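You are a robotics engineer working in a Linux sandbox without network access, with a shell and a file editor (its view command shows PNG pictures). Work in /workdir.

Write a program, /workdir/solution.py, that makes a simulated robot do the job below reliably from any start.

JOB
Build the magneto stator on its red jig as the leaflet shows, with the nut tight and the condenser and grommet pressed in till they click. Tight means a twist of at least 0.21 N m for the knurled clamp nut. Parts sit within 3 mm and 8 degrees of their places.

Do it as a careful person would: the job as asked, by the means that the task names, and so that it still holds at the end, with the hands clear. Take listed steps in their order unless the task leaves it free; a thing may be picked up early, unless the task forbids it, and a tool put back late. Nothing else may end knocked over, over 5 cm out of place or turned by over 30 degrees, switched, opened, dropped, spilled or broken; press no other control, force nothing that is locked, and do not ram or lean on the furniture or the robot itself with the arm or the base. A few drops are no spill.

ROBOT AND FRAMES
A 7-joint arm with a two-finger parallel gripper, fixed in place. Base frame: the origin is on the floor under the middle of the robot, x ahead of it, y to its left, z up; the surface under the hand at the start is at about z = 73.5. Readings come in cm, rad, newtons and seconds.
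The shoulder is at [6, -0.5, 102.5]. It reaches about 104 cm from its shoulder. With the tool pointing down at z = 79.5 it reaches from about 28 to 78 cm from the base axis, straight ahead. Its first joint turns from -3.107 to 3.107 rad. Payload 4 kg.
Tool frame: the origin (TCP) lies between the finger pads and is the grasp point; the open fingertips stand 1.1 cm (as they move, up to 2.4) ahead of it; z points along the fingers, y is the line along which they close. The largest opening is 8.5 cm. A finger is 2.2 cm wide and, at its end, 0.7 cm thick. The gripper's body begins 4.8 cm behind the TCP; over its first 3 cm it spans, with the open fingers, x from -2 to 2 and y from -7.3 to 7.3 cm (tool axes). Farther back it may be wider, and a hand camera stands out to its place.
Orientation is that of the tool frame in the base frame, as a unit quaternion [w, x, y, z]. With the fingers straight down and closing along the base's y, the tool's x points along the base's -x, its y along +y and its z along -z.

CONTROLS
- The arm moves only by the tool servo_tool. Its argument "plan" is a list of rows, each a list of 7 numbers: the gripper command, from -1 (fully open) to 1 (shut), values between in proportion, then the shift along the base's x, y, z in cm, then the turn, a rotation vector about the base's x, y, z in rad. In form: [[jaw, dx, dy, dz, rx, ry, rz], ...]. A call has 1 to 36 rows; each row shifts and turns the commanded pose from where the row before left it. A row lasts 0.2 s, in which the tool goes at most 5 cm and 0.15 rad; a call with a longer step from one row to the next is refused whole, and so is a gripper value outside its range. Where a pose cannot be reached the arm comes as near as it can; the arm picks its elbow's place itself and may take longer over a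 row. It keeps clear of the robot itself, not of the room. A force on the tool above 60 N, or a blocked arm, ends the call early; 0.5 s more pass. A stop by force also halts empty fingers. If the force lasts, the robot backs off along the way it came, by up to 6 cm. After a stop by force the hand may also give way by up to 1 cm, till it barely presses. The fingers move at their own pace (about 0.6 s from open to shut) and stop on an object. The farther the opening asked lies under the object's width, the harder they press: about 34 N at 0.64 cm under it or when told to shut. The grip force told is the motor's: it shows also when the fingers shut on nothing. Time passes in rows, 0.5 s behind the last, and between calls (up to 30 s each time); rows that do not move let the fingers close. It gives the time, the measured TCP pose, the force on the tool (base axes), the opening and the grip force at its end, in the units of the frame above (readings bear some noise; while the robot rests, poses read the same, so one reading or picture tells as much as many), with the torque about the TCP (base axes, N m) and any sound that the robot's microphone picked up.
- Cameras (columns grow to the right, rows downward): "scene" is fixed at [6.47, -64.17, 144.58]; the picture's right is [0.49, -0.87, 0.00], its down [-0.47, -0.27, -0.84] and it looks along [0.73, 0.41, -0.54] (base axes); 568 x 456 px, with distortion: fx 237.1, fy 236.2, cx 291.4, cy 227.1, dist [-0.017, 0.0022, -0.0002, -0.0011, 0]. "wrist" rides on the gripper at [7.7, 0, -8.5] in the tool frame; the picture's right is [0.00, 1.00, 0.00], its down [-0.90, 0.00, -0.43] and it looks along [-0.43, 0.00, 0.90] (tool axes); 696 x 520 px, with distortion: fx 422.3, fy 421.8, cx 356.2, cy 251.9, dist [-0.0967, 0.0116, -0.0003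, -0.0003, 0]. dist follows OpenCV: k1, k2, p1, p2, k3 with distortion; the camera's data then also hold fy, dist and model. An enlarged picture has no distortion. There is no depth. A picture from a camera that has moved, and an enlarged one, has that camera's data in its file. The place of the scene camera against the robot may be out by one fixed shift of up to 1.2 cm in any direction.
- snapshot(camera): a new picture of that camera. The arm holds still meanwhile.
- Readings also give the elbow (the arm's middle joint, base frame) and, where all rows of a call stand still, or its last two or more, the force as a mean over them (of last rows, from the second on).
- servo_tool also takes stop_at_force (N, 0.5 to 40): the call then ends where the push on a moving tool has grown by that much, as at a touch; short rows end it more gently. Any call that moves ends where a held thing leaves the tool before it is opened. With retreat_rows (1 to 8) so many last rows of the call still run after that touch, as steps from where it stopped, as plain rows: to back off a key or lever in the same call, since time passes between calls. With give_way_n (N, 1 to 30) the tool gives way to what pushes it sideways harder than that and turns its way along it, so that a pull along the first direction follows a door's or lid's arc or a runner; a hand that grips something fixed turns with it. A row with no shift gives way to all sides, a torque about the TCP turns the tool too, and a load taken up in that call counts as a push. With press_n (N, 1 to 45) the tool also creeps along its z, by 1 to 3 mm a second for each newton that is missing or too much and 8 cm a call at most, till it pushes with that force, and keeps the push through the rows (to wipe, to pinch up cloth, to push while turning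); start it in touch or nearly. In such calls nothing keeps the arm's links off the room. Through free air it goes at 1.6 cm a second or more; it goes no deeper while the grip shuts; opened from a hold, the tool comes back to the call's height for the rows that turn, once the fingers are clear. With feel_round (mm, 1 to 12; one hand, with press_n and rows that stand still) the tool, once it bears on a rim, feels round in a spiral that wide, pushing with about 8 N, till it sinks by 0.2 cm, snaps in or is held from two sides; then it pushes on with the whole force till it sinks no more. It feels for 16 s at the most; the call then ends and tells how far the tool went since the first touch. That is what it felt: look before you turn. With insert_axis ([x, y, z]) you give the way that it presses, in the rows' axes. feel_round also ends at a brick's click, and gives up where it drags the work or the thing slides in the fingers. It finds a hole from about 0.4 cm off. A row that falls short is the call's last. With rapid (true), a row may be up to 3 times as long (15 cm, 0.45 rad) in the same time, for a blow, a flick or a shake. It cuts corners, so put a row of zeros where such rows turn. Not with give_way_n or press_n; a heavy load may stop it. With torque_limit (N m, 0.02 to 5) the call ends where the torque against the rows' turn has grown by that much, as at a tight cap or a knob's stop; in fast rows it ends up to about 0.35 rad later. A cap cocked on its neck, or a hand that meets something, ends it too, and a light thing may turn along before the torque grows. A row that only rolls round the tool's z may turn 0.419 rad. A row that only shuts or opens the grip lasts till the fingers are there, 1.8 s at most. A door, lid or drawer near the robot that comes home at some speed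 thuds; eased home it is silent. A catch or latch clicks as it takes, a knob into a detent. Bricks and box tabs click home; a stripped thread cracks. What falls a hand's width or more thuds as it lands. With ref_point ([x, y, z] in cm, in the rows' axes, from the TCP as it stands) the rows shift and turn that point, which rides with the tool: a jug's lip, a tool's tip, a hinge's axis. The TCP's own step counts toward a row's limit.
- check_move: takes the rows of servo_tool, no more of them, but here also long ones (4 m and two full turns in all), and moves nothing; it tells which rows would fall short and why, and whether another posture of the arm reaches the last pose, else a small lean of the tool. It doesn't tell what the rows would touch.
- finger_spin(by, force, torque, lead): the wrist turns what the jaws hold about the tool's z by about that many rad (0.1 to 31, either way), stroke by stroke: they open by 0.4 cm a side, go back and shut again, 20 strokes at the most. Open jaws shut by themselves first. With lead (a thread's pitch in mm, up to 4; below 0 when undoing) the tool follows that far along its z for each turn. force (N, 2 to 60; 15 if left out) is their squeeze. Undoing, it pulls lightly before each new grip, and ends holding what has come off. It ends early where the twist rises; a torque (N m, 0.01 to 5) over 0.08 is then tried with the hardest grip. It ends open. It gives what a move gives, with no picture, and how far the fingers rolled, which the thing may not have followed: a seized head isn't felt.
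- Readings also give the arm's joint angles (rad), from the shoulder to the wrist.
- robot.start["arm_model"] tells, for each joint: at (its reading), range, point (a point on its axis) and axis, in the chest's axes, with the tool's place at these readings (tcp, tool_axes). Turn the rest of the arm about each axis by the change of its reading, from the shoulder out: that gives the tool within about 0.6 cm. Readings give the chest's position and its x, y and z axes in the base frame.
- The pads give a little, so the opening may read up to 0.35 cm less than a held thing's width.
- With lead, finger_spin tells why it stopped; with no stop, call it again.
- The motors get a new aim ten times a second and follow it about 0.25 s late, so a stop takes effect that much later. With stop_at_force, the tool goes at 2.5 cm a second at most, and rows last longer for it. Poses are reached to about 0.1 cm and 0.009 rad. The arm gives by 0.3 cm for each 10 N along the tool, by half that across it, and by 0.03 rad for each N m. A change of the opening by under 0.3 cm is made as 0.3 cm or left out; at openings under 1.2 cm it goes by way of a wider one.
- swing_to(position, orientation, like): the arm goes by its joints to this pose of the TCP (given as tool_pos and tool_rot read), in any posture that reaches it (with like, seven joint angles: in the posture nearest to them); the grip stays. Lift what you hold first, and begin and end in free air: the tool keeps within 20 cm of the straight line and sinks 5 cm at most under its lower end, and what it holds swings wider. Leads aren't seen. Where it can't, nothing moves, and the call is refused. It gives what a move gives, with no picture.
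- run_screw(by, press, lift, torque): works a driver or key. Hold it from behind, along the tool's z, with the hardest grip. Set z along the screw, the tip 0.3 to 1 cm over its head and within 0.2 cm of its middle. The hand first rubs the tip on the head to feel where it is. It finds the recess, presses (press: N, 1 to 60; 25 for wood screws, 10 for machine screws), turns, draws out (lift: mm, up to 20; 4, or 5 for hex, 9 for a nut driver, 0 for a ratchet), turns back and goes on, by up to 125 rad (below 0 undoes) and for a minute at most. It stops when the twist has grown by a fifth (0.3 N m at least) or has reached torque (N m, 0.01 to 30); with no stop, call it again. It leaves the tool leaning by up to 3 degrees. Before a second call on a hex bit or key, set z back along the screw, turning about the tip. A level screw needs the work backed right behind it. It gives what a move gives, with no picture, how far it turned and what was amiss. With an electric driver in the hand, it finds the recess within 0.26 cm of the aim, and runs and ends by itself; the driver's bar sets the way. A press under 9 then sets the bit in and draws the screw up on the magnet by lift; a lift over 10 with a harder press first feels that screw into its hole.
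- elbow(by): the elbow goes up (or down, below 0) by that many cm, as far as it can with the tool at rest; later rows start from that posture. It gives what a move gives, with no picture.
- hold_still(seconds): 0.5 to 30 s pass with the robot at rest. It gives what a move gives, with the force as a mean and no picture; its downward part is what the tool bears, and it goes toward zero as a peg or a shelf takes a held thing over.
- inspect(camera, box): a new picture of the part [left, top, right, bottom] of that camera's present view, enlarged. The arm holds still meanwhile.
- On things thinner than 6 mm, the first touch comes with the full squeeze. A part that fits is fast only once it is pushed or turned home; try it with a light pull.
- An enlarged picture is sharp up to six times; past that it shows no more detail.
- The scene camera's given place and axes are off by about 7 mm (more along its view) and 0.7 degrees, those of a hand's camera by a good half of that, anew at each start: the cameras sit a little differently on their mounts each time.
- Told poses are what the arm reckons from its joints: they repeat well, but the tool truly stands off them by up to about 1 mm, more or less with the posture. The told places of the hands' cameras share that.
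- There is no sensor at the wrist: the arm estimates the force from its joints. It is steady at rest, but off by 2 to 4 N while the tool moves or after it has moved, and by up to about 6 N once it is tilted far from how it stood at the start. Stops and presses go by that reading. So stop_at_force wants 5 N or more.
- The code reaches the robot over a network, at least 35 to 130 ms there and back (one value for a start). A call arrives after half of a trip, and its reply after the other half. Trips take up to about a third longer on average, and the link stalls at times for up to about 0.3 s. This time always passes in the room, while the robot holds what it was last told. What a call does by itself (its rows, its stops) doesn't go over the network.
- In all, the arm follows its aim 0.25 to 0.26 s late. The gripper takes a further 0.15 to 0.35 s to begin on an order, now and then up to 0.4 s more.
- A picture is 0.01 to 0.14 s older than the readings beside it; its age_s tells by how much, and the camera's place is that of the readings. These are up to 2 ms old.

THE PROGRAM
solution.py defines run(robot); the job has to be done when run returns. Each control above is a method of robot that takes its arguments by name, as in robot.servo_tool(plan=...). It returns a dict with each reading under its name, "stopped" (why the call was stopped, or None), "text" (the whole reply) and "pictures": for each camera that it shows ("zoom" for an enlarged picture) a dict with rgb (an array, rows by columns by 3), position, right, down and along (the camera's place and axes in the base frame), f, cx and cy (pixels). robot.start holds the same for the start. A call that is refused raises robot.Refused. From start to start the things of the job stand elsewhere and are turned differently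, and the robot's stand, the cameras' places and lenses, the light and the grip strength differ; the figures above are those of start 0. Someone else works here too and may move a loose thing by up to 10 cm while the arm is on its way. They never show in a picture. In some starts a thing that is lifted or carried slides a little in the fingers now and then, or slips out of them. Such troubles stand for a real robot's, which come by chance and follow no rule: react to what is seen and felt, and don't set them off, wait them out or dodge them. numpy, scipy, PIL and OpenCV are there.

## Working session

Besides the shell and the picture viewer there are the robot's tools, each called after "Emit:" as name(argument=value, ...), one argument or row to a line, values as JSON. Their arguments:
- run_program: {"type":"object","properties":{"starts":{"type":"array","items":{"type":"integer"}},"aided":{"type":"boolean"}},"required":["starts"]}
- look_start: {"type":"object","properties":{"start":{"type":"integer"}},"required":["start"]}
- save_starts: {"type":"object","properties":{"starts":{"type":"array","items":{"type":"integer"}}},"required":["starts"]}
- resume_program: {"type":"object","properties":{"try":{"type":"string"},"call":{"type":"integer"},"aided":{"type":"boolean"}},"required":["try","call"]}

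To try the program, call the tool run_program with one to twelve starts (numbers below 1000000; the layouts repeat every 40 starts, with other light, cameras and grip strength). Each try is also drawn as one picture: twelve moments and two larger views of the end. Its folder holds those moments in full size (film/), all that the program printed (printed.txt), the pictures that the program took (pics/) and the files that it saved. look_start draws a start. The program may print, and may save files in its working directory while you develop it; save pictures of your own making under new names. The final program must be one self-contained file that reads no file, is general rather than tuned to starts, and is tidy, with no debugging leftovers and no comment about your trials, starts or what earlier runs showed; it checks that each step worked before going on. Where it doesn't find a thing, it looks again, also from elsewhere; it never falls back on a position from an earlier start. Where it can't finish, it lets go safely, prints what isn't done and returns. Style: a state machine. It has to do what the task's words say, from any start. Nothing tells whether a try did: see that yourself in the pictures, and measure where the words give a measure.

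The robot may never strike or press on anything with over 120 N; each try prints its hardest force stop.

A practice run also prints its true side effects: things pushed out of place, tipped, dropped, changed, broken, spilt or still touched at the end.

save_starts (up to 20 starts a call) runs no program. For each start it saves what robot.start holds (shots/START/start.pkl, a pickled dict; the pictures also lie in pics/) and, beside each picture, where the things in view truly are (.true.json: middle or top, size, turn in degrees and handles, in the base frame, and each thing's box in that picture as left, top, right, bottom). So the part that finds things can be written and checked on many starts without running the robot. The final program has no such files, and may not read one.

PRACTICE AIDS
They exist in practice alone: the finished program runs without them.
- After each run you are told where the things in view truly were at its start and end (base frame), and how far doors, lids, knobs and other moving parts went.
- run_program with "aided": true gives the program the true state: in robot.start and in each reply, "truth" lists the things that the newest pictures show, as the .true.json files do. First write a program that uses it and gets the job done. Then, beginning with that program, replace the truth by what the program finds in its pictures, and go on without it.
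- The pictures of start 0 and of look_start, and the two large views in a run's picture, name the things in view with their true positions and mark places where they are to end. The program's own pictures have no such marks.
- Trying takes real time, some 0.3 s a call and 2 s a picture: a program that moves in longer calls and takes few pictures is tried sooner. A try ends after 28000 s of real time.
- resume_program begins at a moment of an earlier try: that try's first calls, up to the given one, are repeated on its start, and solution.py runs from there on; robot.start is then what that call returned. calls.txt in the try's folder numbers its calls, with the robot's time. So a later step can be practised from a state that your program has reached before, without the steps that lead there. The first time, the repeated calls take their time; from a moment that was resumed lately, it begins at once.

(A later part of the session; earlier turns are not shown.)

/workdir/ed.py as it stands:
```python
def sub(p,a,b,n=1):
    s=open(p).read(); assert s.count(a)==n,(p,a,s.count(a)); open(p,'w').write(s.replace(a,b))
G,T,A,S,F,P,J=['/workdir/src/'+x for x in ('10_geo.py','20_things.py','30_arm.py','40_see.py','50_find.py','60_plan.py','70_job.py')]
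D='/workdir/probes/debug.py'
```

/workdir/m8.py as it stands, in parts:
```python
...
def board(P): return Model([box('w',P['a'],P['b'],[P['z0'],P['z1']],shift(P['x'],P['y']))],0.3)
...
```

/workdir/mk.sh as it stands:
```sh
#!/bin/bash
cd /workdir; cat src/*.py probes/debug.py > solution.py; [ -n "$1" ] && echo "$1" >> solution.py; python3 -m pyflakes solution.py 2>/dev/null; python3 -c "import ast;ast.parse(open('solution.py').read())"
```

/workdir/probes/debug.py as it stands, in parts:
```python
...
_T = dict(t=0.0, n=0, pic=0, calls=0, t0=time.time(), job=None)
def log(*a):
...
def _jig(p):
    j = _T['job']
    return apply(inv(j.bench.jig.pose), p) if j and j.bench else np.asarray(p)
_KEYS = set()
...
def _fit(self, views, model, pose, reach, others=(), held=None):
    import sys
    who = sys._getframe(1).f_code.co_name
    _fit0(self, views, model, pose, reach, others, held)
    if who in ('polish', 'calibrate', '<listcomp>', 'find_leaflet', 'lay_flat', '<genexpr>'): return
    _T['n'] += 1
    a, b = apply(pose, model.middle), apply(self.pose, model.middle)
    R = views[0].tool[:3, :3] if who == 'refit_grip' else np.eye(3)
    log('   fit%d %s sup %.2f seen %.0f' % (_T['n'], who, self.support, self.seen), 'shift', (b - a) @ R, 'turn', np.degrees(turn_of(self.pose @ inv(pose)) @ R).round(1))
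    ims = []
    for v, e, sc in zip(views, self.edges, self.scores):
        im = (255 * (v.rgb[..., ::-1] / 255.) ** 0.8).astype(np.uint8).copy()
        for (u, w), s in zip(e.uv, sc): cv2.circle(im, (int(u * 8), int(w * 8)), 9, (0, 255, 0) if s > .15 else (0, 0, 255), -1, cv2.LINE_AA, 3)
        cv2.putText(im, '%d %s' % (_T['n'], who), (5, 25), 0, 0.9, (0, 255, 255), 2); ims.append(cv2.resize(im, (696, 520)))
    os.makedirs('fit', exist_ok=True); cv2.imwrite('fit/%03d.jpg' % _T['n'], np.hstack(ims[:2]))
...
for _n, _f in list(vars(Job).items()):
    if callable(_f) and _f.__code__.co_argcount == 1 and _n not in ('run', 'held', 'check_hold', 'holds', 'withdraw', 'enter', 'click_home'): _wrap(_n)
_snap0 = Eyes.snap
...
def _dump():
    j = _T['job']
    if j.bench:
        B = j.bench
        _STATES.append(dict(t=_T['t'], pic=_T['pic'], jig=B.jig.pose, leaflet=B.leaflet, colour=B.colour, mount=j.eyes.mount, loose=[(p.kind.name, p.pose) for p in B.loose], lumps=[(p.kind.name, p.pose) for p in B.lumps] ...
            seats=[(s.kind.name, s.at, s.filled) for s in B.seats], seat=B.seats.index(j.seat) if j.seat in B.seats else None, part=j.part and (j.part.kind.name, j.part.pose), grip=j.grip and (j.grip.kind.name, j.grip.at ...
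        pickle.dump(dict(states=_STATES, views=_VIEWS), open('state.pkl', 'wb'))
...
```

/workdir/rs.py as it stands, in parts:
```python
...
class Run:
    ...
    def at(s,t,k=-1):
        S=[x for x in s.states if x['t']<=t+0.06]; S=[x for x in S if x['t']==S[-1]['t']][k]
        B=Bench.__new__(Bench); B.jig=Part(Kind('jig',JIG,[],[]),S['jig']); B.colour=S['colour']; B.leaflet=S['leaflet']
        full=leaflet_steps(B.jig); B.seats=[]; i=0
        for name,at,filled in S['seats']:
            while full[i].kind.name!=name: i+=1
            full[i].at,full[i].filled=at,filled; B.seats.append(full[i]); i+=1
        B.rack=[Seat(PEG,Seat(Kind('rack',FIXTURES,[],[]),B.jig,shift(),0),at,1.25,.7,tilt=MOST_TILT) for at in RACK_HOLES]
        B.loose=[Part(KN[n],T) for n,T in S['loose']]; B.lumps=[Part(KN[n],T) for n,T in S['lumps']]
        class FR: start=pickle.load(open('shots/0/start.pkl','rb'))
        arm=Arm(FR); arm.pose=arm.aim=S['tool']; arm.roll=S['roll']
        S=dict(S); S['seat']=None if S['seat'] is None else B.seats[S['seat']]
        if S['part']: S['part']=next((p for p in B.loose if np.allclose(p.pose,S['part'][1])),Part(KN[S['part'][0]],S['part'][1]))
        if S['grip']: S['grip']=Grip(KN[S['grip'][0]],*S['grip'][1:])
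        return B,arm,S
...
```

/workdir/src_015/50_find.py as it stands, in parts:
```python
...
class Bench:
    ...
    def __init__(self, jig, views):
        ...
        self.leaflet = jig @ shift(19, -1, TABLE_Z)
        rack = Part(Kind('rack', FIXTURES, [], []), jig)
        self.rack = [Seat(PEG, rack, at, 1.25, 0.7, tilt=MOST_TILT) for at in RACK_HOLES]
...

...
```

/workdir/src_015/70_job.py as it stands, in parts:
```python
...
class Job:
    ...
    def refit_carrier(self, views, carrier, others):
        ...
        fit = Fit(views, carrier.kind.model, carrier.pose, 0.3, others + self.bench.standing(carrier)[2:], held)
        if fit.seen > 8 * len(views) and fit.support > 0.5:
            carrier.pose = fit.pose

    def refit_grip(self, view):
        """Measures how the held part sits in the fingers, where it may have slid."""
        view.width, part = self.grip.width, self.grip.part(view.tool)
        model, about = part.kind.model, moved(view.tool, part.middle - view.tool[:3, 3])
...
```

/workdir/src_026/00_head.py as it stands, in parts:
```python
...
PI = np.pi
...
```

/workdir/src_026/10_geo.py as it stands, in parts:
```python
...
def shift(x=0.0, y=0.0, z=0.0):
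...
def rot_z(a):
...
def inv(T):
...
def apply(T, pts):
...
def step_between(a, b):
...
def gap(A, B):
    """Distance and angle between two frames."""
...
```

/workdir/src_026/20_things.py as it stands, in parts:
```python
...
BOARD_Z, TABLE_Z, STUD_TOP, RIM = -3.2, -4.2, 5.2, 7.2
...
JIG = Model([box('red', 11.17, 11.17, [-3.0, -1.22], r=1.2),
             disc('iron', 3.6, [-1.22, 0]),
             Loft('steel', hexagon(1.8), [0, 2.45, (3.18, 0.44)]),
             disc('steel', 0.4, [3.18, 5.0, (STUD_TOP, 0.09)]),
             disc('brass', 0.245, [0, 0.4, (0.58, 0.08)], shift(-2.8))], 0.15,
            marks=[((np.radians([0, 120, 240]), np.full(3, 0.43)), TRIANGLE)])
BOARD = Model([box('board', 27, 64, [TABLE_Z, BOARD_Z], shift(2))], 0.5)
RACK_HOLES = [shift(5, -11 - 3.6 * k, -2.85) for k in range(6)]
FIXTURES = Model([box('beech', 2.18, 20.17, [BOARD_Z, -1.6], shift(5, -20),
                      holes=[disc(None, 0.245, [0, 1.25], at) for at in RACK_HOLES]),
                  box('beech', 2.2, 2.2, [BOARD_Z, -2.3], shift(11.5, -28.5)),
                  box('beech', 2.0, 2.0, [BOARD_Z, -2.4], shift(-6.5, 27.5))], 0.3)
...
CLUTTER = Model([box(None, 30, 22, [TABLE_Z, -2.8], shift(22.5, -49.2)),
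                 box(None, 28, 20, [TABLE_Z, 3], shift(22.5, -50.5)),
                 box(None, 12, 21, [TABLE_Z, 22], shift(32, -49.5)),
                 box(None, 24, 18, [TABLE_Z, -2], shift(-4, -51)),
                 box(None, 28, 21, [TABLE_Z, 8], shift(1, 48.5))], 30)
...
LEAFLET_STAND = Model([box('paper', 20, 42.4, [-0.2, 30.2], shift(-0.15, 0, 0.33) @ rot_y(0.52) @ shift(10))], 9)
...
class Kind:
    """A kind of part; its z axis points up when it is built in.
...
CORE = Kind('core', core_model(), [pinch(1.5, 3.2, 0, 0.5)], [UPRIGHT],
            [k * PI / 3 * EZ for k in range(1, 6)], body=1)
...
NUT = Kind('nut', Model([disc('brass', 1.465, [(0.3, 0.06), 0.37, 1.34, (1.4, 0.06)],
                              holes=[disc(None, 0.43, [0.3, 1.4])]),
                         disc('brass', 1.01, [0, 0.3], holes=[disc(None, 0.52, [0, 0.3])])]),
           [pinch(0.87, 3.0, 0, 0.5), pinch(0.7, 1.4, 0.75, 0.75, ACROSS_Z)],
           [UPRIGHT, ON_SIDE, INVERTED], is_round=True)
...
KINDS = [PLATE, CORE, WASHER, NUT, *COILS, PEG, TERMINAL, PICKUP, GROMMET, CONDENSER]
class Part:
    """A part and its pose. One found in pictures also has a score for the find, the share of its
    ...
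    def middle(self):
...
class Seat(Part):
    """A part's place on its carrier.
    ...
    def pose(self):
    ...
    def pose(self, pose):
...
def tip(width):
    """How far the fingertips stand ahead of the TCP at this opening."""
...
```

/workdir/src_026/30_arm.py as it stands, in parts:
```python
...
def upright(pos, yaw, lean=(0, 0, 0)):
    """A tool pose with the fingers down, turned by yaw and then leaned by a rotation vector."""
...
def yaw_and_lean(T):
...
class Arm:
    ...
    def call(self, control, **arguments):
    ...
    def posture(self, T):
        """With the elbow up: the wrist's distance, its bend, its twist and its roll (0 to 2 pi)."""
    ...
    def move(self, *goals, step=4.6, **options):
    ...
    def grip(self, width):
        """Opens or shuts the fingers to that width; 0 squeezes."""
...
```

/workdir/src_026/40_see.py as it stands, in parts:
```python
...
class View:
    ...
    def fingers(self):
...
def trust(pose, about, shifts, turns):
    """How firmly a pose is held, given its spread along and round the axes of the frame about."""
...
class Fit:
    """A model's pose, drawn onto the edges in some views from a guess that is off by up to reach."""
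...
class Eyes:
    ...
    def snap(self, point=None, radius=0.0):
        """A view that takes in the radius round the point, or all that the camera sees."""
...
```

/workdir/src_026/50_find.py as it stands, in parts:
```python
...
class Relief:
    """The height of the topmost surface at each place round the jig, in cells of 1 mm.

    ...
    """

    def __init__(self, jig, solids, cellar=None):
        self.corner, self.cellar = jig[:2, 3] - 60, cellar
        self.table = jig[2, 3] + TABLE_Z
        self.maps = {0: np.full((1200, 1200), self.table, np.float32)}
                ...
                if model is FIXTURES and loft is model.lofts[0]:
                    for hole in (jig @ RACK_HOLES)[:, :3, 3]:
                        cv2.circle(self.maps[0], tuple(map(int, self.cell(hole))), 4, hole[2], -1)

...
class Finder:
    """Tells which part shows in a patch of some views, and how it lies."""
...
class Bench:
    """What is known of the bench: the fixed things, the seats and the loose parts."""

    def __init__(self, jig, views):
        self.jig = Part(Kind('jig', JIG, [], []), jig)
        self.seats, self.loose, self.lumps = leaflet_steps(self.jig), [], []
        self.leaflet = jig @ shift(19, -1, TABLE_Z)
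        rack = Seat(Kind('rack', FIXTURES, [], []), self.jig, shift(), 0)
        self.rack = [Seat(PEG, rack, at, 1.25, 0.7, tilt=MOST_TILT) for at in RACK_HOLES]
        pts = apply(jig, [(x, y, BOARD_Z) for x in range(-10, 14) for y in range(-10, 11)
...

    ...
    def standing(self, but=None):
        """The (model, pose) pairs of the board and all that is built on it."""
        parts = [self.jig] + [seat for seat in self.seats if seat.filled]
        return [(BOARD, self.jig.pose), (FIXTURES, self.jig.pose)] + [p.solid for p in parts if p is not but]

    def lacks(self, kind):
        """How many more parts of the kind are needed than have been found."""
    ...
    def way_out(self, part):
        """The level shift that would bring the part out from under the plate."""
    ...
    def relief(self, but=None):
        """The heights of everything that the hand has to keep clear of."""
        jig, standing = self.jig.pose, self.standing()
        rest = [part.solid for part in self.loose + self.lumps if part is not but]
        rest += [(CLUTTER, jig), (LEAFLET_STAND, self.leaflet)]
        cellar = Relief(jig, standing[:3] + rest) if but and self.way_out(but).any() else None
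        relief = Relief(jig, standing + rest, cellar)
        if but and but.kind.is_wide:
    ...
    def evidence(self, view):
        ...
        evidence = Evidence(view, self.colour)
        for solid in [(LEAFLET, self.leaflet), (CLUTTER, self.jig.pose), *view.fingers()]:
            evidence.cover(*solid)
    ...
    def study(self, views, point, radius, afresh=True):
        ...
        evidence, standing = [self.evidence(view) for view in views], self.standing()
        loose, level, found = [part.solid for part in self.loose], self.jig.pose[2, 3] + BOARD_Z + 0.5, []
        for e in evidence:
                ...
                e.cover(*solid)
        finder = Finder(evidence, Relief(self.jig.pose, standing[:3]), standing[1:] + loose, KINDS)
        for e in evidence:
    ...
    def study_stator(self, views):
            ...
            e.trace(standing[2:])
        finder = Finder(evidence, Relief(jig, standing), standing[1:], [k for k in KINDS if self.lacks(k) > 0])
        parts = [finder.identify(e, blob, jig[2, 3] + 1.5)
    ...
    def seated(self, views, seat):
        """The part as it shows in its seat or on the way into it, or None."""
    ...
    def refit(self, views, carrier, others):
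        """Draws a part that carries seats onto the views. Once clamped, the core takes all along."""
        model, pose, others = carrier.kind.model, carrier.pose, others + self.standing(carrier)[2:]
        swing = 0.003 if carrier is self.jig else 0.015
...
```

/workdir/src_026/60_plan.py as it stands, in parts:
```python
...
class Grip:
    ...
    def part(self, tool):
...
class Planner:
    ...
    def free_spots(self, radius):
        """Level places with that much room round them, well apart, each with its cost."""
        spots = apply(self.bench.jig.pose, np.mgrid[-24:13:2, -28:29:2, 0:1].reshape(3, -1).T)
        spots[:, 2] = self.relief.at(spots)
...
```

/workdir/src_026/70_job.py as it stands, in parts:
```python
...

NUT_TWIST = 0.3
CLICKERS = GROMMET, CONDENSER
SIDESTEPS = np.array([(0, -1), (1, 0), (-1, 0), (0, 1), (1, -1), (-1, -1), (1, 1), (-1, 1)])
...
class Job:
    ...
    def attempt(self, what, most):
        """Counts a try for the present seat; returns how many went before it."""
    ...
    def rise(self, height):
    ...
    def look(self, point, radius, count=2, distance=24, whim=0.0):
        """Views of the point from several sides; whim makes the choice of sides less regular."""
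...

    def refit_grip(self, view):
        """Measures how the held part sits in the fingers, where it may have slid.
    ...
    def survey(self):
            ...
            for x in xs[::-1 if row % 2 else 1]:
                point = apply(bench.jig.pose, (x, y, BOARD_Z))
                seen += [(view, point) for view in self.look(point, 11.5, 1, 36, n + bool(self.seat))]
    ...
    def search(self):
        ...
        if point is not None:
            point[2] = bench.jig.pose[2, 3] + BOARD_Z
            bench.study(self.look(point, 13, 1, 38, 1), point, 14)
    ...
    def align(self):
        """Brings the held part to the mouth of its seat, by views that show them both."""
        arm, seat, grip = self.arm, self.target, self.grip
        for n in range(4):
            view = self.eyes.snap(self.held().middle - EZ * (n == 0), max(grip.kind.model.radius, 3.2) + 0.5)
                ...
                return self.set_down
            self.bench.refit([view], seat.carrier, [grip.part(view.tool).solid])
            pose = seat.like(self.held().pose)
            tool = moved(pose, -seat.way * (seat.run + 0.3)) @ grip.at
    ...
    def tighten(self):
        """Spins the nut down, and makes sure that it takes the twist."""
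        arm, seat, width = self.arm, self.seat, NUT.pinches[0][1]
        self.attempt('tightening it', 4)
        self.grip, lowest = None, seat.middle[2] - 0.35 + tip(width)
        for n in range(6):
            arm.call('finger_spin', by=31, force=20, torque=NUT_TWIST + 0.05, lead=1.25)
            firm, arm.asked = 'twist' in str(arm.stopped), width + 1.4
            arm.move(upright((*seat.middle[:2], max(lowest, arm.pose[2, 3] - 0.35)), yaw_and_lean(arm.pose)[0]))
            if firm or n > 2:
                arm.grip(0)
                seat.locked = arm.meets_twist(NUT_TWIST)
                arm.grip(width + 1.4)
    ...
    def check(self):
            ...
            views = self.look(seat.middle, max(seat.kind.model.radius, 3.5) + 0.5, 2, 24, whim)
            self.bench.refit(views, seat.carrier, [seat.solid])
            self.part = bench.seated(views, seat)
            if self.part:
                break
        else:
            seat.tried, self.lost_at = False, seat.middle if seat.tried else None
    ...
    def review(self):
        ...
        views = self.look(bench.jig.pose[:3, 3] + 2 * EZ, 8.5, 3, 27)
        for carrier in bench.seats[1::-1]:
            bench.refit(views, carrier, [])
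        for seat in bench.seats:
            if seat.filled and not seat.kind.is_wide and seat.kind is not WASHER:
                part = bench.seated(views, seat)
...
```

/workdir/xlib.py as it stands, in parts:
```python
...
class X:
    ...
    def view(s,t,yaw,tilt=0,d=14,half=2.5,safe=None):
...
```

View /workdir/runs/026_start74/film.png

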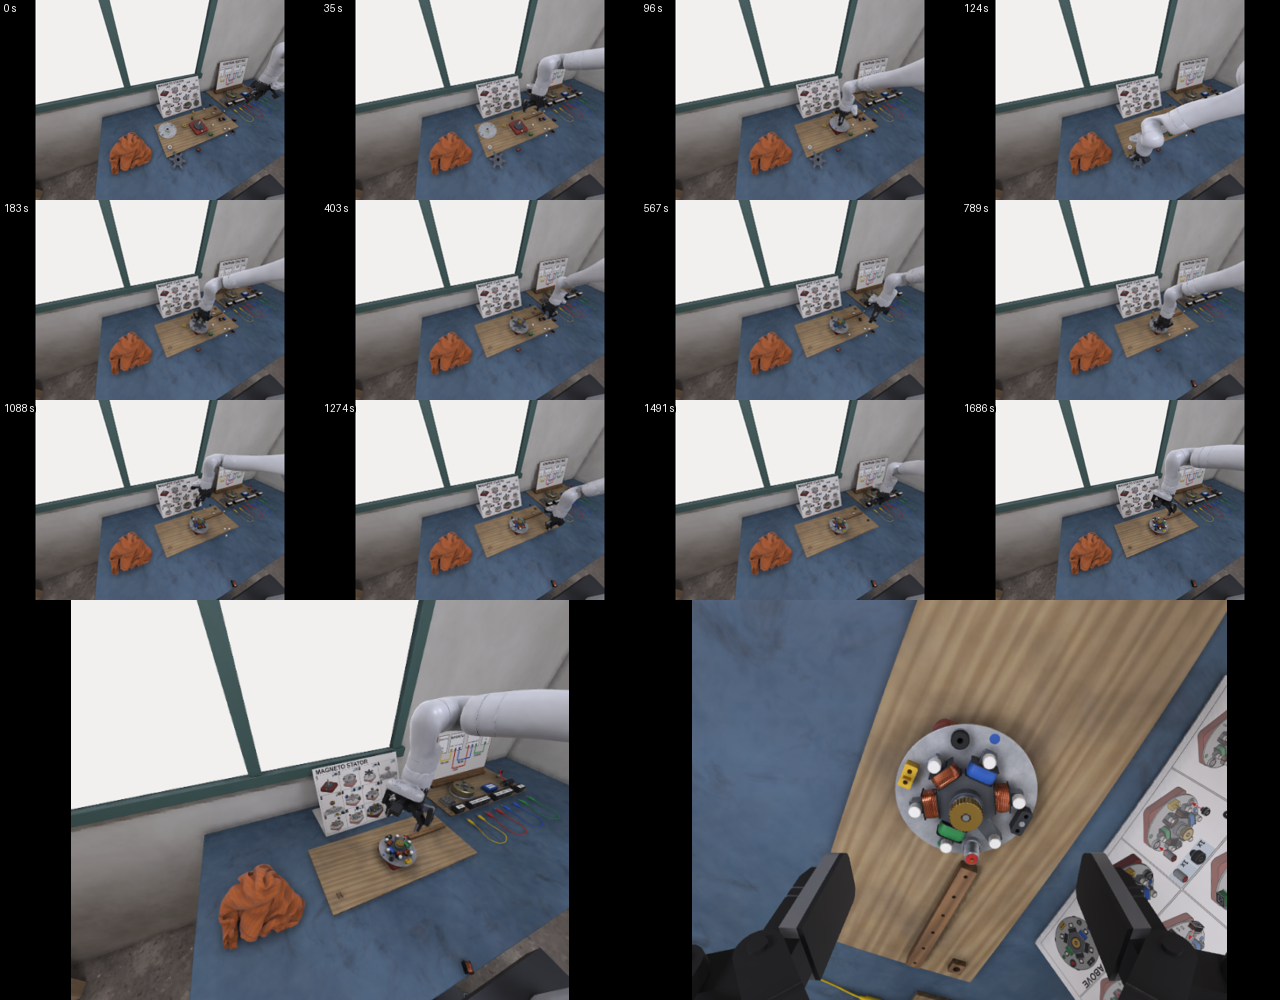

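```bash
cd /workdir && python3 - <<'E'
from ed import *
sub(F,'''    """The height of the topmost surface at each place round the jig, in cells of 1 mm.''','''    """The height of the topmost surface at each place on and round the board, in cells of 1 mm.''')
sub(F,'''    def __init__(self, jig, solids, cellar=None):
        self.corner, self.cellar = jig[:2, 3] - 60, cellar
        self.table = jig[2, 3] + TABLE_Z''','''    def __init__(self, board, solids, cellar=None):
        self.corner, self.cellar = board[:2, 3] - 60, cellar
        self.table = board[2, 3] + TABLE_Z''')
sub(F,"for hole in (jig @ RACK_HOLES)[:, :3, 3]:","for hole in (board @ RACK_HOLES)[:, :3, 3]:")
sub(F,'''    """What is known of the bench: the fixed things, the seats and the loose parts."""

    def __init__(self, jig, views):
        self.jig = Part(Kind('jig', JIG, [], []), jig)
''','''    """What is known of the bench: the fixed things, the seats and the loose parts.

    The board's frame is the jig's as it was first found; the jig itself may slide on the board.
    """

    def __init__(self, jig, views):
        self.board, self.jig = jig, Part(Kind('jig', JIG, [], []), jig)
''')
sub(F,"rack = Seat(Kind('rack', FIXTURES, [], []), self.jig, shift(), 0)","rack = Part(Kind('rack', FIXTURES, [], []), jig)")
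sub(F,"return [(BOARD, self.jig.pose), (FIXTURES, self.jig.pose)] +","return [(BOARD, self.board), (FIXTURES, self.board)] +")
sub(F,'''        jig, standing = self.jig.pose, self.standing()
        rest = [part.solid for part in self.loose + self.lumps if part is not but]
        rest += [(CLUTTER, jig), (LEAFLET_STAND, self.leaflet)]
        cellar = Relief(jig, standing[:3] + rest) if but and self.way_out(but).any() else None
        relief = Relief(jig, standing + rest, cellar)''','''        standing = self.standing()
        rest = [part.solid for part in self.loose + self.lumps if part is not but]
        rest += [(CLUTTER, self.board), (LEAFLET_STAND, self.leaflet)]
        cellar = Relief(self.board, standing[:3] + rest) if but and self.way_out(but).any() else None
        relief = Relief(self.board, standing + rest, cellar)''')
sub(F,"(CLUTTER, self.jig.pose), *view.fingers()","(CLUTTER, self.board), *view.fingers()")
sub(F,"loose, level, found = [part.solid for part in self.loose], self.jig.pose[2, 3] + BOARD_Z + 0.5, []","loose, level, found = [part.solid for part in self.loose], self.board[2, 3] + BOARD_Z + 0.5, []")
sub(F,"Relief(self.jig.pose, standing[:3])","Relief(self.board, standing[:3])")
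sub(F,"finder = Finder(evidence, Relief(jig, standing), standing[1:], [k for k in KINDS if self.lacks(k) > 0])","finder = Finder(evidence, Relief(self.board, standing), standing[1:], [k for k in KINDS if self.lacks(k) > 0])")
sub(F,'''        """Draws a part that carries seats onto the views. Once clamped, the core takes all along."""
''','''        """Draws a part that carries seats onto the views; returns whether it shows in them.

        Once clamped, the core takes the jig and all the rest along.
        """
''')
sub(F,'''        if fit.seen > 8 * len(views) and fit.support > 0.5:
            if carrier.kind is CORE and any(seat.locked for seat in self.seats):
                self.jig.pose = fit.pose @ inv(carrier.at)
            else:
                carrier.pose = fit.pose
''','''        if fit.seen < 8 * len(views) or fit.support < 0.5:
            return False
        if carrier.kind is CORE and any(seat.locked for seat in self.seats):
            self.jig.pose = fit.pose @ inv(carrier.at)
        else:
            carrier.pose = fit.pose
        return True

    def find_shifted_jig(self, views, others):
        """Seeks the jig, or the plate on it, all round its place; returns whether it has been shifted."""
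        top = self.seats[0] if self.seats[0].filled else self.jig
        home, solids = top.pose, self.standing(top)[2:]

        def fit_from(pose, reach):
            riders = [(model, pose @ inv(home) @ at) for model, at in solids]
            held = trust(pose, pose, (reach / 2, reach / 2, 0.01), (0.001, 0.001, 0.05))
            return Fit(views, top.kind.model, pose, reach, others + riders, held)

        def best_of(poses, reach):
            return max((fit_from(pose, reach) for pose in poses), key=lambda fit: fit.seen * (fit.support - 0.3))

        if fit_from(home, 0.3).support > 0.8:
            return False
        rough = best_of([home @ shift(x, y) for x, y in product(range(-9, 10, 3), repeat=2)], 2.0)
        fit = fit_from(best_of([rough.pose @ rot_z(0.12 * k) for k in range(-4, 5)], 0.6).pose, 0.3)
        off, askew = gap(fit.pose, home)
        shifted = fit.support > 0.7 and fit.seen > 20 * len(views) and (off > 0.25 or askew > 0.03)
        if shifted:
            self.jig.pose = fit.pose @ inv(home) @ self.jig.pose
        return shifted
''')
sub(P,"spots = apply(self.bench.jig.pose, np.mgrid","spots = apply(self.bench.board, np.mgrid")
sub(J,"point = apply(bench.jig.pose, (x, y, BOARD_Z))","point = apply(bench.board, (x, y, BOARD_Z))")
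sub(J,"point[2] = bench.jig.pose[2, 3] + BOARD_Z","point[2] = bench.board[2, 3] + BOARD_Z")
sub(J,'''            self.bench.refit([view], seat.carrier, [grip.part(view.tool).solid])
''','''            load = [grip.part(view.tool).solid]
            if not bench.refit([view], seat.carrier, load) and bench.find_shifted_jig([self.eyes.snap()], load):
                self.rise(3)
                return self.carry
''')
sub(J,'''        arm, seat, grip = self.arm, self.target, self.grip
        for n in range(4):''','''        arm, bench, seat, grip = self.arm, self.bench, self.target, self.grip
        for n in range(4):''')
sub(J,'''            self.bench.refit(views, seat.carrier, [seat.solid])
            self.part = bench.seated(views, seat)
            if self.part:
                break
''','''            shows = bench.refit(views, seat.carrier, [seat.solid])
            self.part = bench.seated(views, seat)
            if self.part:
                break
            if not shows and self.jig_has_shifted():
                return self.check
''')
sub(J,'''        for carrier in bench.seats[1::-1]:
            bench.refit(views, carrier, [])
        for seat in bench.seats:
''','''        if not bench.refit(views, bench.seats[1], []) and self.jig_has_shifted():
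            return self.review
        bench.refit(views, bench.seats[0], [])
        for seat in bench.seats:
''')
sub(J,'''    def refit_grip(self, view):''','''    def jig_has_shifted(self):
        """Looks whether the jig still stands where it did, and if not, notes its new place."""
        return self.bench.find_shifted_jig(self.look(self.bench.jig.pose[:3, 3], 14, 2, 34), [])

    def refit_grip(self, view):''')
sub(J,'''        """Spins the nut down, and makes sure that it takes the twist."""
        arm, seat, width = self.arm, self.seat, NUT.pinches[0][1]
        self.attempt('tightening it', 4)
        self.grip, lowest = None, seat.middle[2] - 0.35 + tip(width)
        for n in range(6):
            arm.call('finger_spin', by=31, force=20, torque=NUT_TWIST + 0.05, lead=1.25)
            firm, arm.asked = 'twist' in str(arm.stopped), width + 1.4
            arm.move(upright((*seat.middle[:2], max(lowest, arm.pose[2, 3] - 0.35)), yaw_and_lean(arm.pose)[0]))
            if firm or n > 2:
                arm.grip(0)
''','''        """Spins the nut down by strokes about the middle of the wrist's range; makes sure it takes the twist."""
        arm, seat, width = self.arm, self.seat, NUT.pinches[0][1]
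        self.attempt('tightening it', 4)
        self.grip, lowest = None, seat.middle[2] - 0.35 + tip(width)
        for n in range(26):
            arm.call('finger_spin', by=STROKE, force=20, torque=NUT_TWIST + 0.05, lead=1.25)
            firm, arm.asked = 'twist' in str(arm.stopped), width + 1.4
            if arm.width < 1:
                break
            yaw = yaw_and_lean(arm.pose)[0] + PI + STROKE / 2 - arm.posture(arm.pose)[3]
            arm.move(upright((*seat.middle[:2], max(lowest, arm.pose[2, 3] - 0.06)), yaw))
            if firm or n > 18:
                arm.grip(0)
''')
sub(J,"NUT_TWIST = 0.3\n","NUT_TWIST, STROKE = 0.3, 2.5\n")
E
sed -n '/def tighten/,/def review/p' src/70_job.py
```

```text
    def tighten(self):
        """Spins the nut down by strokes about the middle of the wrist's range; makes sure it takes the twist."""
        arm, seat, width = self.arm, self.seat, NUT.pinches[0][1]
        self.attempt('tightening it', 4)
        self.grip, lowest = None, seat.middle[2] - 0.35 + tip(width)
        for n in range(26):
            arm.call('finger_spin', by=STROKE, force=20, torque=NUT_TWIST + 0.05, lead=1.25)
            firm, arm.asked = 'twist' in str(arm.stopped), width + 1.4
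            if arm.width < 1:
                break
            yaw = yaw_and_lean(arm.pose)[0] + PI + STROKE / 2 - arm.posture(arm.pose)[3]
            arm.move(upright((*seat.middle[:2], max(lowest, arm.pose[2, 3] - 0.06)), yaw))
            if firm or n > 18:
                arm.grip(0)
                seat.locked = arm.meets_twist(NUT_TWIST)
                arm.grip(width + 1.4)
                if seat.locked:
                    break
        self.rise(5)
        return self.check

    def check(self):
        """Looks whether the part sits in its seat, and if not, what it needs."""
        seat, bench = self.seat, self.bench
        n = self.attempt('checking it', 16)
        for whim in (min(n, 2), 3, 3):
            views = self.look(seat.middle, max(seat.kind.model.radius, 3.5) + 0.5, 2, 24, whim)
            shows = bench.refit(views, seat.carrier, [seat.solid])
            self.part = bench.seated(views, seat)
            if self.part:
                break
            if not shows and self.jig_has_shifted():
                return self.check
        else:
            seat.tried, self.lost_at = False, seat.middle if seat.tried else None
            return self.choose
        short, pushes = seat.short(self.part), self.tries[seat, 'pressing it in']
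        if seat.kind in CLICKERS:
            seat.locked |= short < 0.1 and pushes > 1
        home = short < (0.36 if seat.kind.is_wide else 0.22 + 0.04 * pushes)
        if home and (seat.locked or seat.kind not in (NUT, *CLICKERS)):
            if seat.kind.is_wide:
                seat.pose = moved(self.part.pose, seat.way * short)
            seat.filled, self.reviewed = True, False
            return self.next_seat
        if seat.kind in COILS:
            return self.push_coil
        if seat.kind not in (PLATE, CORE, WASHER, NUT):
            return self.press
        bench.loose.append(self.part)
        seat.tried = False
        return self.pick

    def review(self):
```

```bash
cd /workdir && cat >> probes/debug.py <<'E'
_SHIFTS = 0
def _shifty(name):
    f = getattr(Job, name)
    def g(self):
        if _SHIFTS:
            rng = _T.setdefault('rng2', np.random.default_rng(_START + 1))
            if 'shifts' not in _T:
                S = self.bench.seats
                _T['shifts'] = [(S[k], rng.choice(['carry', 'check'])) for k in rng.choice(len(S), _SHIFTS, replace=False)]
            if (self.seat, name) in _T['shifts']:
                _T['shifts'].remove((self.seat, name))
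                a, r, t = rng.uniform(0, 2 * PI), rng.choice([0.1, 1.2, 2.5, 5, 8]), rng.uniform(-0.35, 0.35) * rng.integers(2)
                _T['true'] = self.bench.jig.pose
                self.bench.jig.pose = self.bench.jig.pose @ shift(r * np.cos(a), r * np.sin(a)) @ rot_z(t)
                log('SHIFT', self.seat.kind.name, name, r, round(t, 2))
        return f(self)
    g.__name__ = name
    setattr(Job, name, g)
_shifty('carry'); _shifty('check')
_fs0 = Bench.find_shifted_jig
def _fs(self, views, others):
    t = time.process_time(); r = _fs0(self, views, others)
    log('   SHIFTED?', r, 'p%d' % _T['pic'], 'cpu %.1f' % (time.process_time() - t), np.round(step_between(_T['true'], self.jig.pose), 2) if 'true' in _T else '')
    return r
Bench.find_shifted_jig = _fs
E
python3 - <<'E'
from ed import *
sub(D,"if who in ('polish', 'calibrate',","if who in ('fit_from', 'polish', 'calibrate',")
sub(D,"'withdraw', 'enter', 'click_home')","'withdraw', 'enter', 'click_home', 'jig_has_shifted')")
sub(D,"jig=B.jig.pose, leaflet","jig=B.jig.pose, board=B.board, leaflet")
sub(D,"return apply(inv(j.bench.jig.pose), p) if j and j.bench","return apply(inv(j.bench.board), p) if j and j.bench")
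sub('rs.py',"B.colour=S['colour'];","B.board=S.get('board',S['jig']); B.colour=S['colour'];")
E
./mk.sh "_SHIFTS=4; _SKIP={s:[5,7,8,9,11,12,13,14,15,17,18,19] for s in range(999)}"
```

```text
(no output)
```

Emit:
run_program(
  starts=[71,41,73,77,76,44],
)

```text
start 71: the program ran to its end; ended at 1117 s after 558 calls; force stops 0; side effects: none; picture: runs/029_start71/film.png
truly, at the start (base frame, cm): stator back plate middle [65.0, 30.5, 75.1], turned -90.0 degrees; six pole core middle [47.5, 23.8, 75.5], turned -61.0 degrees; thick clamp washer middle [51.5, 34.5, 75.5], turned -90.0 degrees; green charge coil middle [48.9, -3.1, 75.6], turned 33.0 degrees; white locking peg middle [58.7, -9.0, 75.6], turned -11.0 degrees; copper lighting coil middle [43.0, 5.3, 74.9], turned -70.0 degrees; white locking peg middle [42.5, 12.3, 74.6], turned -155.0 degrees; copper lighting coil middle [52.1, -22.1, 75.6], turned -145.0 degrees; white locking peg middle [65.8, -8.2, 75.6], turned -31.0 degrees; blue battery coil middle [68.9, -27.0, 74.6], turned 22.0 degrees; white locking peg middle [66.7, -12.6, 75.6], turned -111.0 degrees; copper lighting coil middle [57.0, -12.5, 75.6], turned -90.0 degrees; white locking peg middle [54.8, -27.0, 74.6], turned -20.0 degrees; copper lighting coil middle [76.1, -17.8, 74.3], turned -68.0 degrees; white locking peg middle [70.8, -21.1, 75.6], turned 1.0 degrees; black pulse pickup middle [70.7, 15.0, 75.3], turned 7.0 degrees
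truly, at the end (base frame, cm): stator back plate middle [58.0, 7.0, 78.3], turned -90.0 degrees; six pole core middle [58.0, 6.9, 79.9], turned -90.0 degrees; thick clamp washer middle [57.9, 6.9, 81.1], turned -112.0 degrees; green charge coil middle [48.9, -3.1, 75.6], turned 33.0 degrees; white locking peg middle [58.7, -9.0, 75.6], turned -11.0 degrees; copper lighting coil middle [61.0, 8.7, 79.4], turned 30.0 degrees; white locking peg middle [62.3, 9.4, 79.8], turned 177.0 degrees; copper lighting coil middle [52.1, -22.1, 75.6], turned -145.0 degrees; white locking peg middle [65.8, -8.2, 75.6], turned -31.0 degrees; blue battery coil middle [58.0, 10.4, 79.4], turned 90.0 degrees; white locking peg middle [66.7, -12.6, 75.6], turned -111.0 degrees; copper lighting coil middle [57.0, -12.5, 75.6], turned -90.0 degrees; white locking peg middle [54.8, -27.0, 74.6], turned -20.0 degrees; copper lighting coil middle [76.1, -17.8, 74.3], turned -68.0 degrees; black pulse pickup middle [70.7, 14.9, 75.3], turned 7.0 degrees; yellow terminal block middle [51.9, 7.0, 79.0], turned 90.0 degrees
The stator is built.
filled 8 sim 1117 real 2756 cpu 124

start 41: the program ran to its end; ended at 1049 s after 497 calls; force stops 0; side effects: none; picture: runs/029_start41/film.png
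truly, at the start (base frame, cm): stator back plate middle [65.0, 30.5, 75.1], turned -90.0 degrees; six pole core middle [45.4, 24.2, 75.3], turned 29.0 degrees; thick clamp washer middle [51.5, 34.5, 75.5], turned -90.0 degrees; green charge coil middle [44.2, -11.2, 74.3], turned -97.0 degrees; white locking peg middle [59.5, -1.4, 75.6], turned 16.0 degrees; copper lighting coil middle [41.3, -6.8, 74.6], turned -36.0 degrees; white locking peg middle [43.4, 11.5, 74.6], turned -128.0 degrees; copper lighting coil middle [47.7, -23.8, 75.6], turned 65.0 degrees; white locking peg middle [55.0, 14.7, 75.6], turned -67.0 degrees; blue battery coil middle [54.1, -18.7, 75.6], turned 167.0 degrees; white locking peg middle [73.8, -16.2, 74.6], turned -109.0 degrees; copper lighting coil middle [57.0, -12.5, 75.6], turned -90.0 degrees; white locking peg middle [50.7, -16.6, 75.6], turned 69.0 degrees; copper lighting coil middle [72.1, -26.6, 74.6], turned 49.0 degrees; white locking peg middle [60.7, -23.5, 75.6], turned -5.0 degrees; black pulse pickup middle [72.7, 16.7, 75.3], turned 50.0 degrees
truly, at the end (base frame, cm): stator back plate middle [58.0, 7.0, 78.3], turned -90.0 degrees; six pole core middle [58.0, 7.0, 79.9], turned -30.0 degrees; thick clamp washer middle [58.0, 6.9, 81.1], turned -123.0 degrees; green charge coil middle [44.2, -11.2, 74.3], turned -97.0 degrees; white locking peg middle [59.5, -1.4, 75.6], turned 16.0 degrees; copper lighting coil middle [61.0, 8.7, 79.4], turned 30.0 degrees; white locking peg middle [43.4, 11.5, 74.6], turned -128.0 degrees; copper lighting coil middle [47.7, -23.8, 75.6], turned 65.0 degrees; white locking peg middle [55.0, 14.7, 75.6], turned -67.0 degrees; blue battery coil middle [58.0, 10.4, 79.4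], turned -90.0 degrees; white locking peg middle [62.3, 9.4, 79.8], turned 13.0 degrees; copper lighting coil middle [57.0, -12.5, 75.6], turned -90.0 degrees; white locking peg middle [50.7, -16.6, 75.6], turned 69.0 degrees; copper lighting coil middle [72.1, -26.6, 74.6], turned 49.0 degrees; white locking peg middle [60.7, -23.5, 75.6], turned -5.0 degrees; black pulse pickup middle [72.7, 16.7, 75.3], turned 50.0 degrees
The stator is built.
filled 8 sim 1049 real 2263 cpu 200

start 73: the program ran to its end; ended at 720 s after 334 calls; force stops 0; side effects: none; picture: runs/029_start73/film.png
truly, at the start (base frame, cm): stator back plate middle [67.5, -31.5, 75.1], turned -135.0 degrees; six pole core middle [50.1, -25.3, 75.5], turned 104.0 degrees; thick clamp washer middle [60.8, -19.1, 75.5], turned -135.0 degrees; green charge coil middle [34.9, -42.5, 75.6], turned -134.0 degrees; white locking peg middle [39.7, -49.8, 75.6], turned 65.0 degrees; copper lighting coil middle [36.7, -37.5, 75.6], turned 109.0 degrees; white locking peg middle [28.6, -40.0, 74.6], turned -160.0 degrees; copper lighting coil middle [22.5, -67.3, 74.6], turned 148.0 degrees; white locking peg middle [31.5, -52.1, 75.6], turned -168.0 degrees; blue battery coil middle [29.6, -70.6, 75.6], turned 103.0 degrees; white locking peg middle [35.2, -64.6, 75.6], turned -169.0 degrees; copper lighting coil middle [44.2, -70.4, 74.3], turned -36.0 degrees; white locking peg middle [19.2, -51.4, 74.6], turned -116.0 degrees; copper lighting coil middle [40.2, -74.1, 74.3], turned -2.0 degrees; white locking peg middle [17.7, -59.1, 75.6], turned -19.0 degrees; black pulse pickup middle [43.3, -62.1, 75.3], turned 69.0 degrees
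truly, at the end (base frame, cm): stator back plate middle [46.0, -43.1, 78.3], turned -135.0 degrees; six pole core middle [50.1, -25.3, 75.5], turned 104.0 degrees; thick clamp washer middle [60.8, -19.1, 75.5], turned -135.0 degrees; green charge coil middle [34.9, -42.5, 75.6], turned -134.0 degrees; white locking peg middle [39.7, -49.8, 75.6], turned 65.0 degrees; copper lighting coil middle [36.7, -37.5, 75.6], turned 109.0 degrees; white locking peg middle [28.6, -40.0, 74.6], turned -160.0 degrees; copper lighting coil middle [22.5, -67.3, 74.6], turned 148.0 degrees; white locking peg middle [31.5, -52.1, 75.6], turned -168.0 degrees; blue battery coil middle [29.6, -70.6, 75.6], turned 103.0 degrees; white locking peg middle [35.2, -64.6, 75.6], turned -169.0 degrees; copper lighting coil middle [44.2, -70.4, 74.3], turned -36.0 degrees; white locking peg middle [19.2, -51.4, 74.6], turned -116.0 degrees; copper lighting coil middle [40.2, -74.1, 74.3], turned -2.0 degrees; white locking peg middle [17.7, -59.1, 75.6], turned -19.0 degrees; black pulse pickup middle [43.3, -62.1, 75.3], turned 69.0 degrees
Stopped: too many tries at searching the bench. Not done: back plate, core, washer, nut, blue coil, copper coil, peg, terminal block.
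filled 0 sim 720 real 1341 cpu 329

start 77: the program ran to its end; ended at 695 s after 325 calls; force stops 0; side effects: none; picture: runs/029_start77/film.png
truly, at the start (base frame, cm): stator back plate middle [70.0, 30.5, 75.1], turned -90.0 degrees; six pole core middle [48.3, 23.6, 75.1], turned 49.0 degrees; thick clamp washer middle [56.5, 34.5, 75.5], turned -90.0 degrees; green charge coil middle [54.2, 1.8, 75.6], turned -55.0 degrees; white locking peg middle [52.1, -6.5, 75.6], turned -174.0 degrees; copper lighting coil middle [47.2, 7.5, 74.6], turned -130.0 degrees; white locking peg middle [70.9, -0.9, 75.6], turned 61.0 degrees; copper lighting coil middle [80.3, -21.2, 74.6], turned -79.0 degrees; white locking peg middle [52.7, 7.5, 75.6], turned -177.0 degrees; blue battery coil middle [49.7, -18.4, 74.6], turned 51.0 degrees; white locking peg middle [78.9, -8.3, 74.6], turned -163.0 degrees; copper lighting coil middle [78.4, -3.8, 75.6], turned 89.0 degrees; white locking peg middle [56.6, -20.4, 75.6], turned -8.0 degrees; copper lighting coil middle [66.8, -27.2, 74.6], turned 15.0 degrees; white locking peg middle [54.4, -16.3, 75.6], turned -177.0 degrees; black pulse pickup middle [74.6, 13.3, 75.3], turned 65.0 degrees
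truly, at the end (base frame, cm): stator back plate middle [63.0, 7.0, 78.3], turned -90.0 degrees; six pole core middle [63.0, 7.0, 79.9], turned 30.0 degrees; thick clamp washer middle [63.1, 6.9, 81.1], turned -117.0 degrees; green charge coil middle [54.2, 1.8, 75.6], turned -55.0 degrees; white locking peg middle [52.1, -6.5, 75.6], turned -174.0 degrees; copper lighting coil middle [47.2, 7.5, 74.6], turned -130.0 degrees; white locking peg middle [70.9, -0.9, 75.6], turned 61.0 degrees; copper lighting coil middle [80.3, -21.2, 74.6], turned -79.0 degrees; white locking peg middle [67.3, 9.4, 79.8], turned -179.0 degrees; blue battery coil middle [63.0, 10.4, 79.4], turned 90.0 degrees; white locking peg middle [78.9, -8.3, 74.6], turned -163.0 degrees; copper lighting coil middle [66.0, 8.7, 79.4], turned 30.0 degrees; white locking peg middle [56.6, -20.4, 75.6], turned -8.0 degrees; copper lighting coil middle [66.8, -27.2, 74.6], turned 15.0 degrees; white locking peg middle [54.4, -16.3, 75.6], turned -177.0 degrees; black pulse pickup middle [74.6, 13.3, 75.3], turned 65.0 degrees
The stator is built.
filled 8 sim 695 real 1579 cpu 79

start 76: the program ran to its end; ended at 435 s after 233 calls; force stops 0; side effects: none; picture: runs/029_start76/film.png
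truly, at the start (base frame, cm): stator back plate middle [65.0, 30.5, 75.1], turned -90.0 degrees; six pole core middle [43.2, 21.2, 75.1], turned 109.0 degrees; thick clamp washer middle [51.5, 34.5, 75.5], turned -90.0 degrees; green charge coil middle [48.2, 1.5, 75.6], turned 73.0 degrees; white locking peg middle [53.4, -8.9, 75.6], turned 114.0 degrees; copper lighting coil middle [44.6, 8.0, 74.6], turned -162.0 degrees; white locking peg middle [49.8, -8.7, 75.6], turned -174.0 degrees; copper lighting coil middle [53.8, -15.3, 75.6], turned 74.0 degrees; blue battery coil middle [57.8, -21.3, 75.6], turned 86.0 degrees; copper lighting coil middle [73.1, -16.0, 75.6], turned -165.0 degrees; white locking peg middle [51.2, -23.3, 75.6], turned -122.0 degrees; copper lighting coil middle [45.3, -16.3, 75.1], turned 108.0 degrees; white locking peg middle [44.9, -21.2, 74.6], turned 130.0 degrees; black pulse pickup middle [73.4, 1.9, 75.3], turned -71.0 degrees; yellow terminal block middle [68.8, 10.4, 75.4], turned 149.0 degrees; knurled clamp nut middle [67.3, 15.8, 75.2], turned 110.0 degrees
truly, at the end (base frame, cm): stator back plate middle [58.0, 22.9, 75.1], turned -90.0 degrees; six pole core middle [43.2, 21.2, 75.1], turned 109.0 degrees; thick clamp washer middle [51.5, 34.5, 75.5], turned -90.0 degrees; green charge coil middle [48.2, 1.5, 75.6], turned 73.0 degrees; copper lighting coil middle [44.6, 8.0, 74.6], turned -162.0 degrees; copper lighting coil middle [53.8, -15.3, 75.6], turned 74.0 degrees; blue battery coil middle [57.8, -21.3, 75.6], turned 86.0 degrees; copper lighting coil middle [73.1, -16.0, 75.6], turned -165.0 degrees; copper lighting coil middle [45.3, -16.3, 75.1], turned 108.0 degrees; knurled clamp nut middle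 [67.3, 15.8, 75.2], turned 110.0 degrees; silver condenser middle [71.9, -5.4, 75.3], turned 131.0 degrees; red stator jig middle [58.0, 7.0, 78.6], turned -90.0 degrees; stator parts board middle [60.0, 7.0, 74.8], turned -90.0 degrees; stator leaflet middle [86.5, 14.3, 86.8], turned -89.0 degrees; orange work shirt middle [58.9, 59.5, 78.1], its own corners (two of the hem, then the upper outer ends) [[54.9, 63.5, 73.7], [48.3, 56.0, 73.7], [60.5, 53.5, 73.6], [51.3, 70.1, 73.6]], the middle of its top edge [59.0, 59.7, 73.7], 12% lying open
Stopped: too many tries at fitting it. Not done: back plate, core, washer, nut, blue coil, copper coil, peg, terminal block.
filled 0 sim 435 real 1348 cpu 66

start 44: the program ran to its end; ended at 799 s after 376 calls; force stops 0; side effects: none; picture: runs/029_start44/film.png
truly, at the start (base frame, cm): stator back plate middle [65.0, 35.5, 75.1], turned -90.0 degrees; six pole core middle [45.3, 28.0, 75.3], turned 58.0 degrees; thick clamp washer middle [51.5, 39.5, 75.5], turned -90.0 degrees; green charge coil middle [56.7, -2.7, 75.6], turned -81.0 degrees; white locking peg middle [67.4, 10.9, 75.6], turned 88.0 degrees; copper lighting coil middle [41.3, 3.4, 74.6], turned 170.0 degrees; white locking peg middle [48.2, 10.7, 75.6], turned 48.0 degrees; copper lighting coil middle [65.3, -22.5, 74.6], turned -153.0 degrees; white locking peg middle [46.7, 16.6, 75.6], turned 128.0 degrees; blue battery coil middle [47.1, -8.8, 75.6], turned 71.0 degrees; white locking peg middle [70.2, 13.1, 75.6], turned 99.0 degrees; copper lighting coil middle [57.0, -7.5, 75.6], turned -90.0 degrees; white locking peg middle [50.9, -20.3, 74.6], turned 103.0 degrees; copper lighting coil middle [51.0, -9.9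, 75.6], turned -13.0 degrees; white locking peg middle [61.5, -22.1, 74.6], turned 22.0 degrees; black pulse pickup middle [73.0, -7.4, 75.3], turned 159.0 degrees
truly, at the end (base frame, cm): stator back plate middle [58.0, 12.0, 78.3], turned -90.0 degrees; six pole core middle [58.0, 12.0, 79.9], turned 30.0 degrees; thick clamp washer middle [58.1, 12.0, 81.1], turned -111.0 degrees; green charge coil middle [56.7, -2.7, 75.6], turned -81.0 degrees; white locking peg middle [67.4, 10.9, 75.6], turned 88.0 degrees; copper lighting coil middle [61.0, 13.7, 79.4], turned 30.0 degrees; white locking peg middle [48.2, 10.7, 75.6], turned 48.0 degrees; white locking peg middle [62.3, 14.4, 79.8], turned -100.0 degrees; blue battery coil middle [58.1, 15.4, 79.4], turned 90.0 degrees; white locking peg middle [70.2, 13.1, 75.6], turned 99.0 degrees; copper lighting coil middle [57.0, -7.5, 75.6], turned -90.0 degrees; white locking peg middle [50.9, -20.3, 74.6], turned 103.0 degrees; copper lighting coil middle [51.0, -9.9, 75.6], turned -13.0 degrees; black pulse pickup middle [73.0, -7.4, 75.3], turned 159.0 degrees; yellow terminal block middle [51.9, 12.0, 79.0], turned -90.0 degrees; knurled clamp nut middle [58.0, 12.0, 82.0], turned -99.0 degrees
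The stator is built.
filled 8 sim 799 real 1815 cpu 100
```

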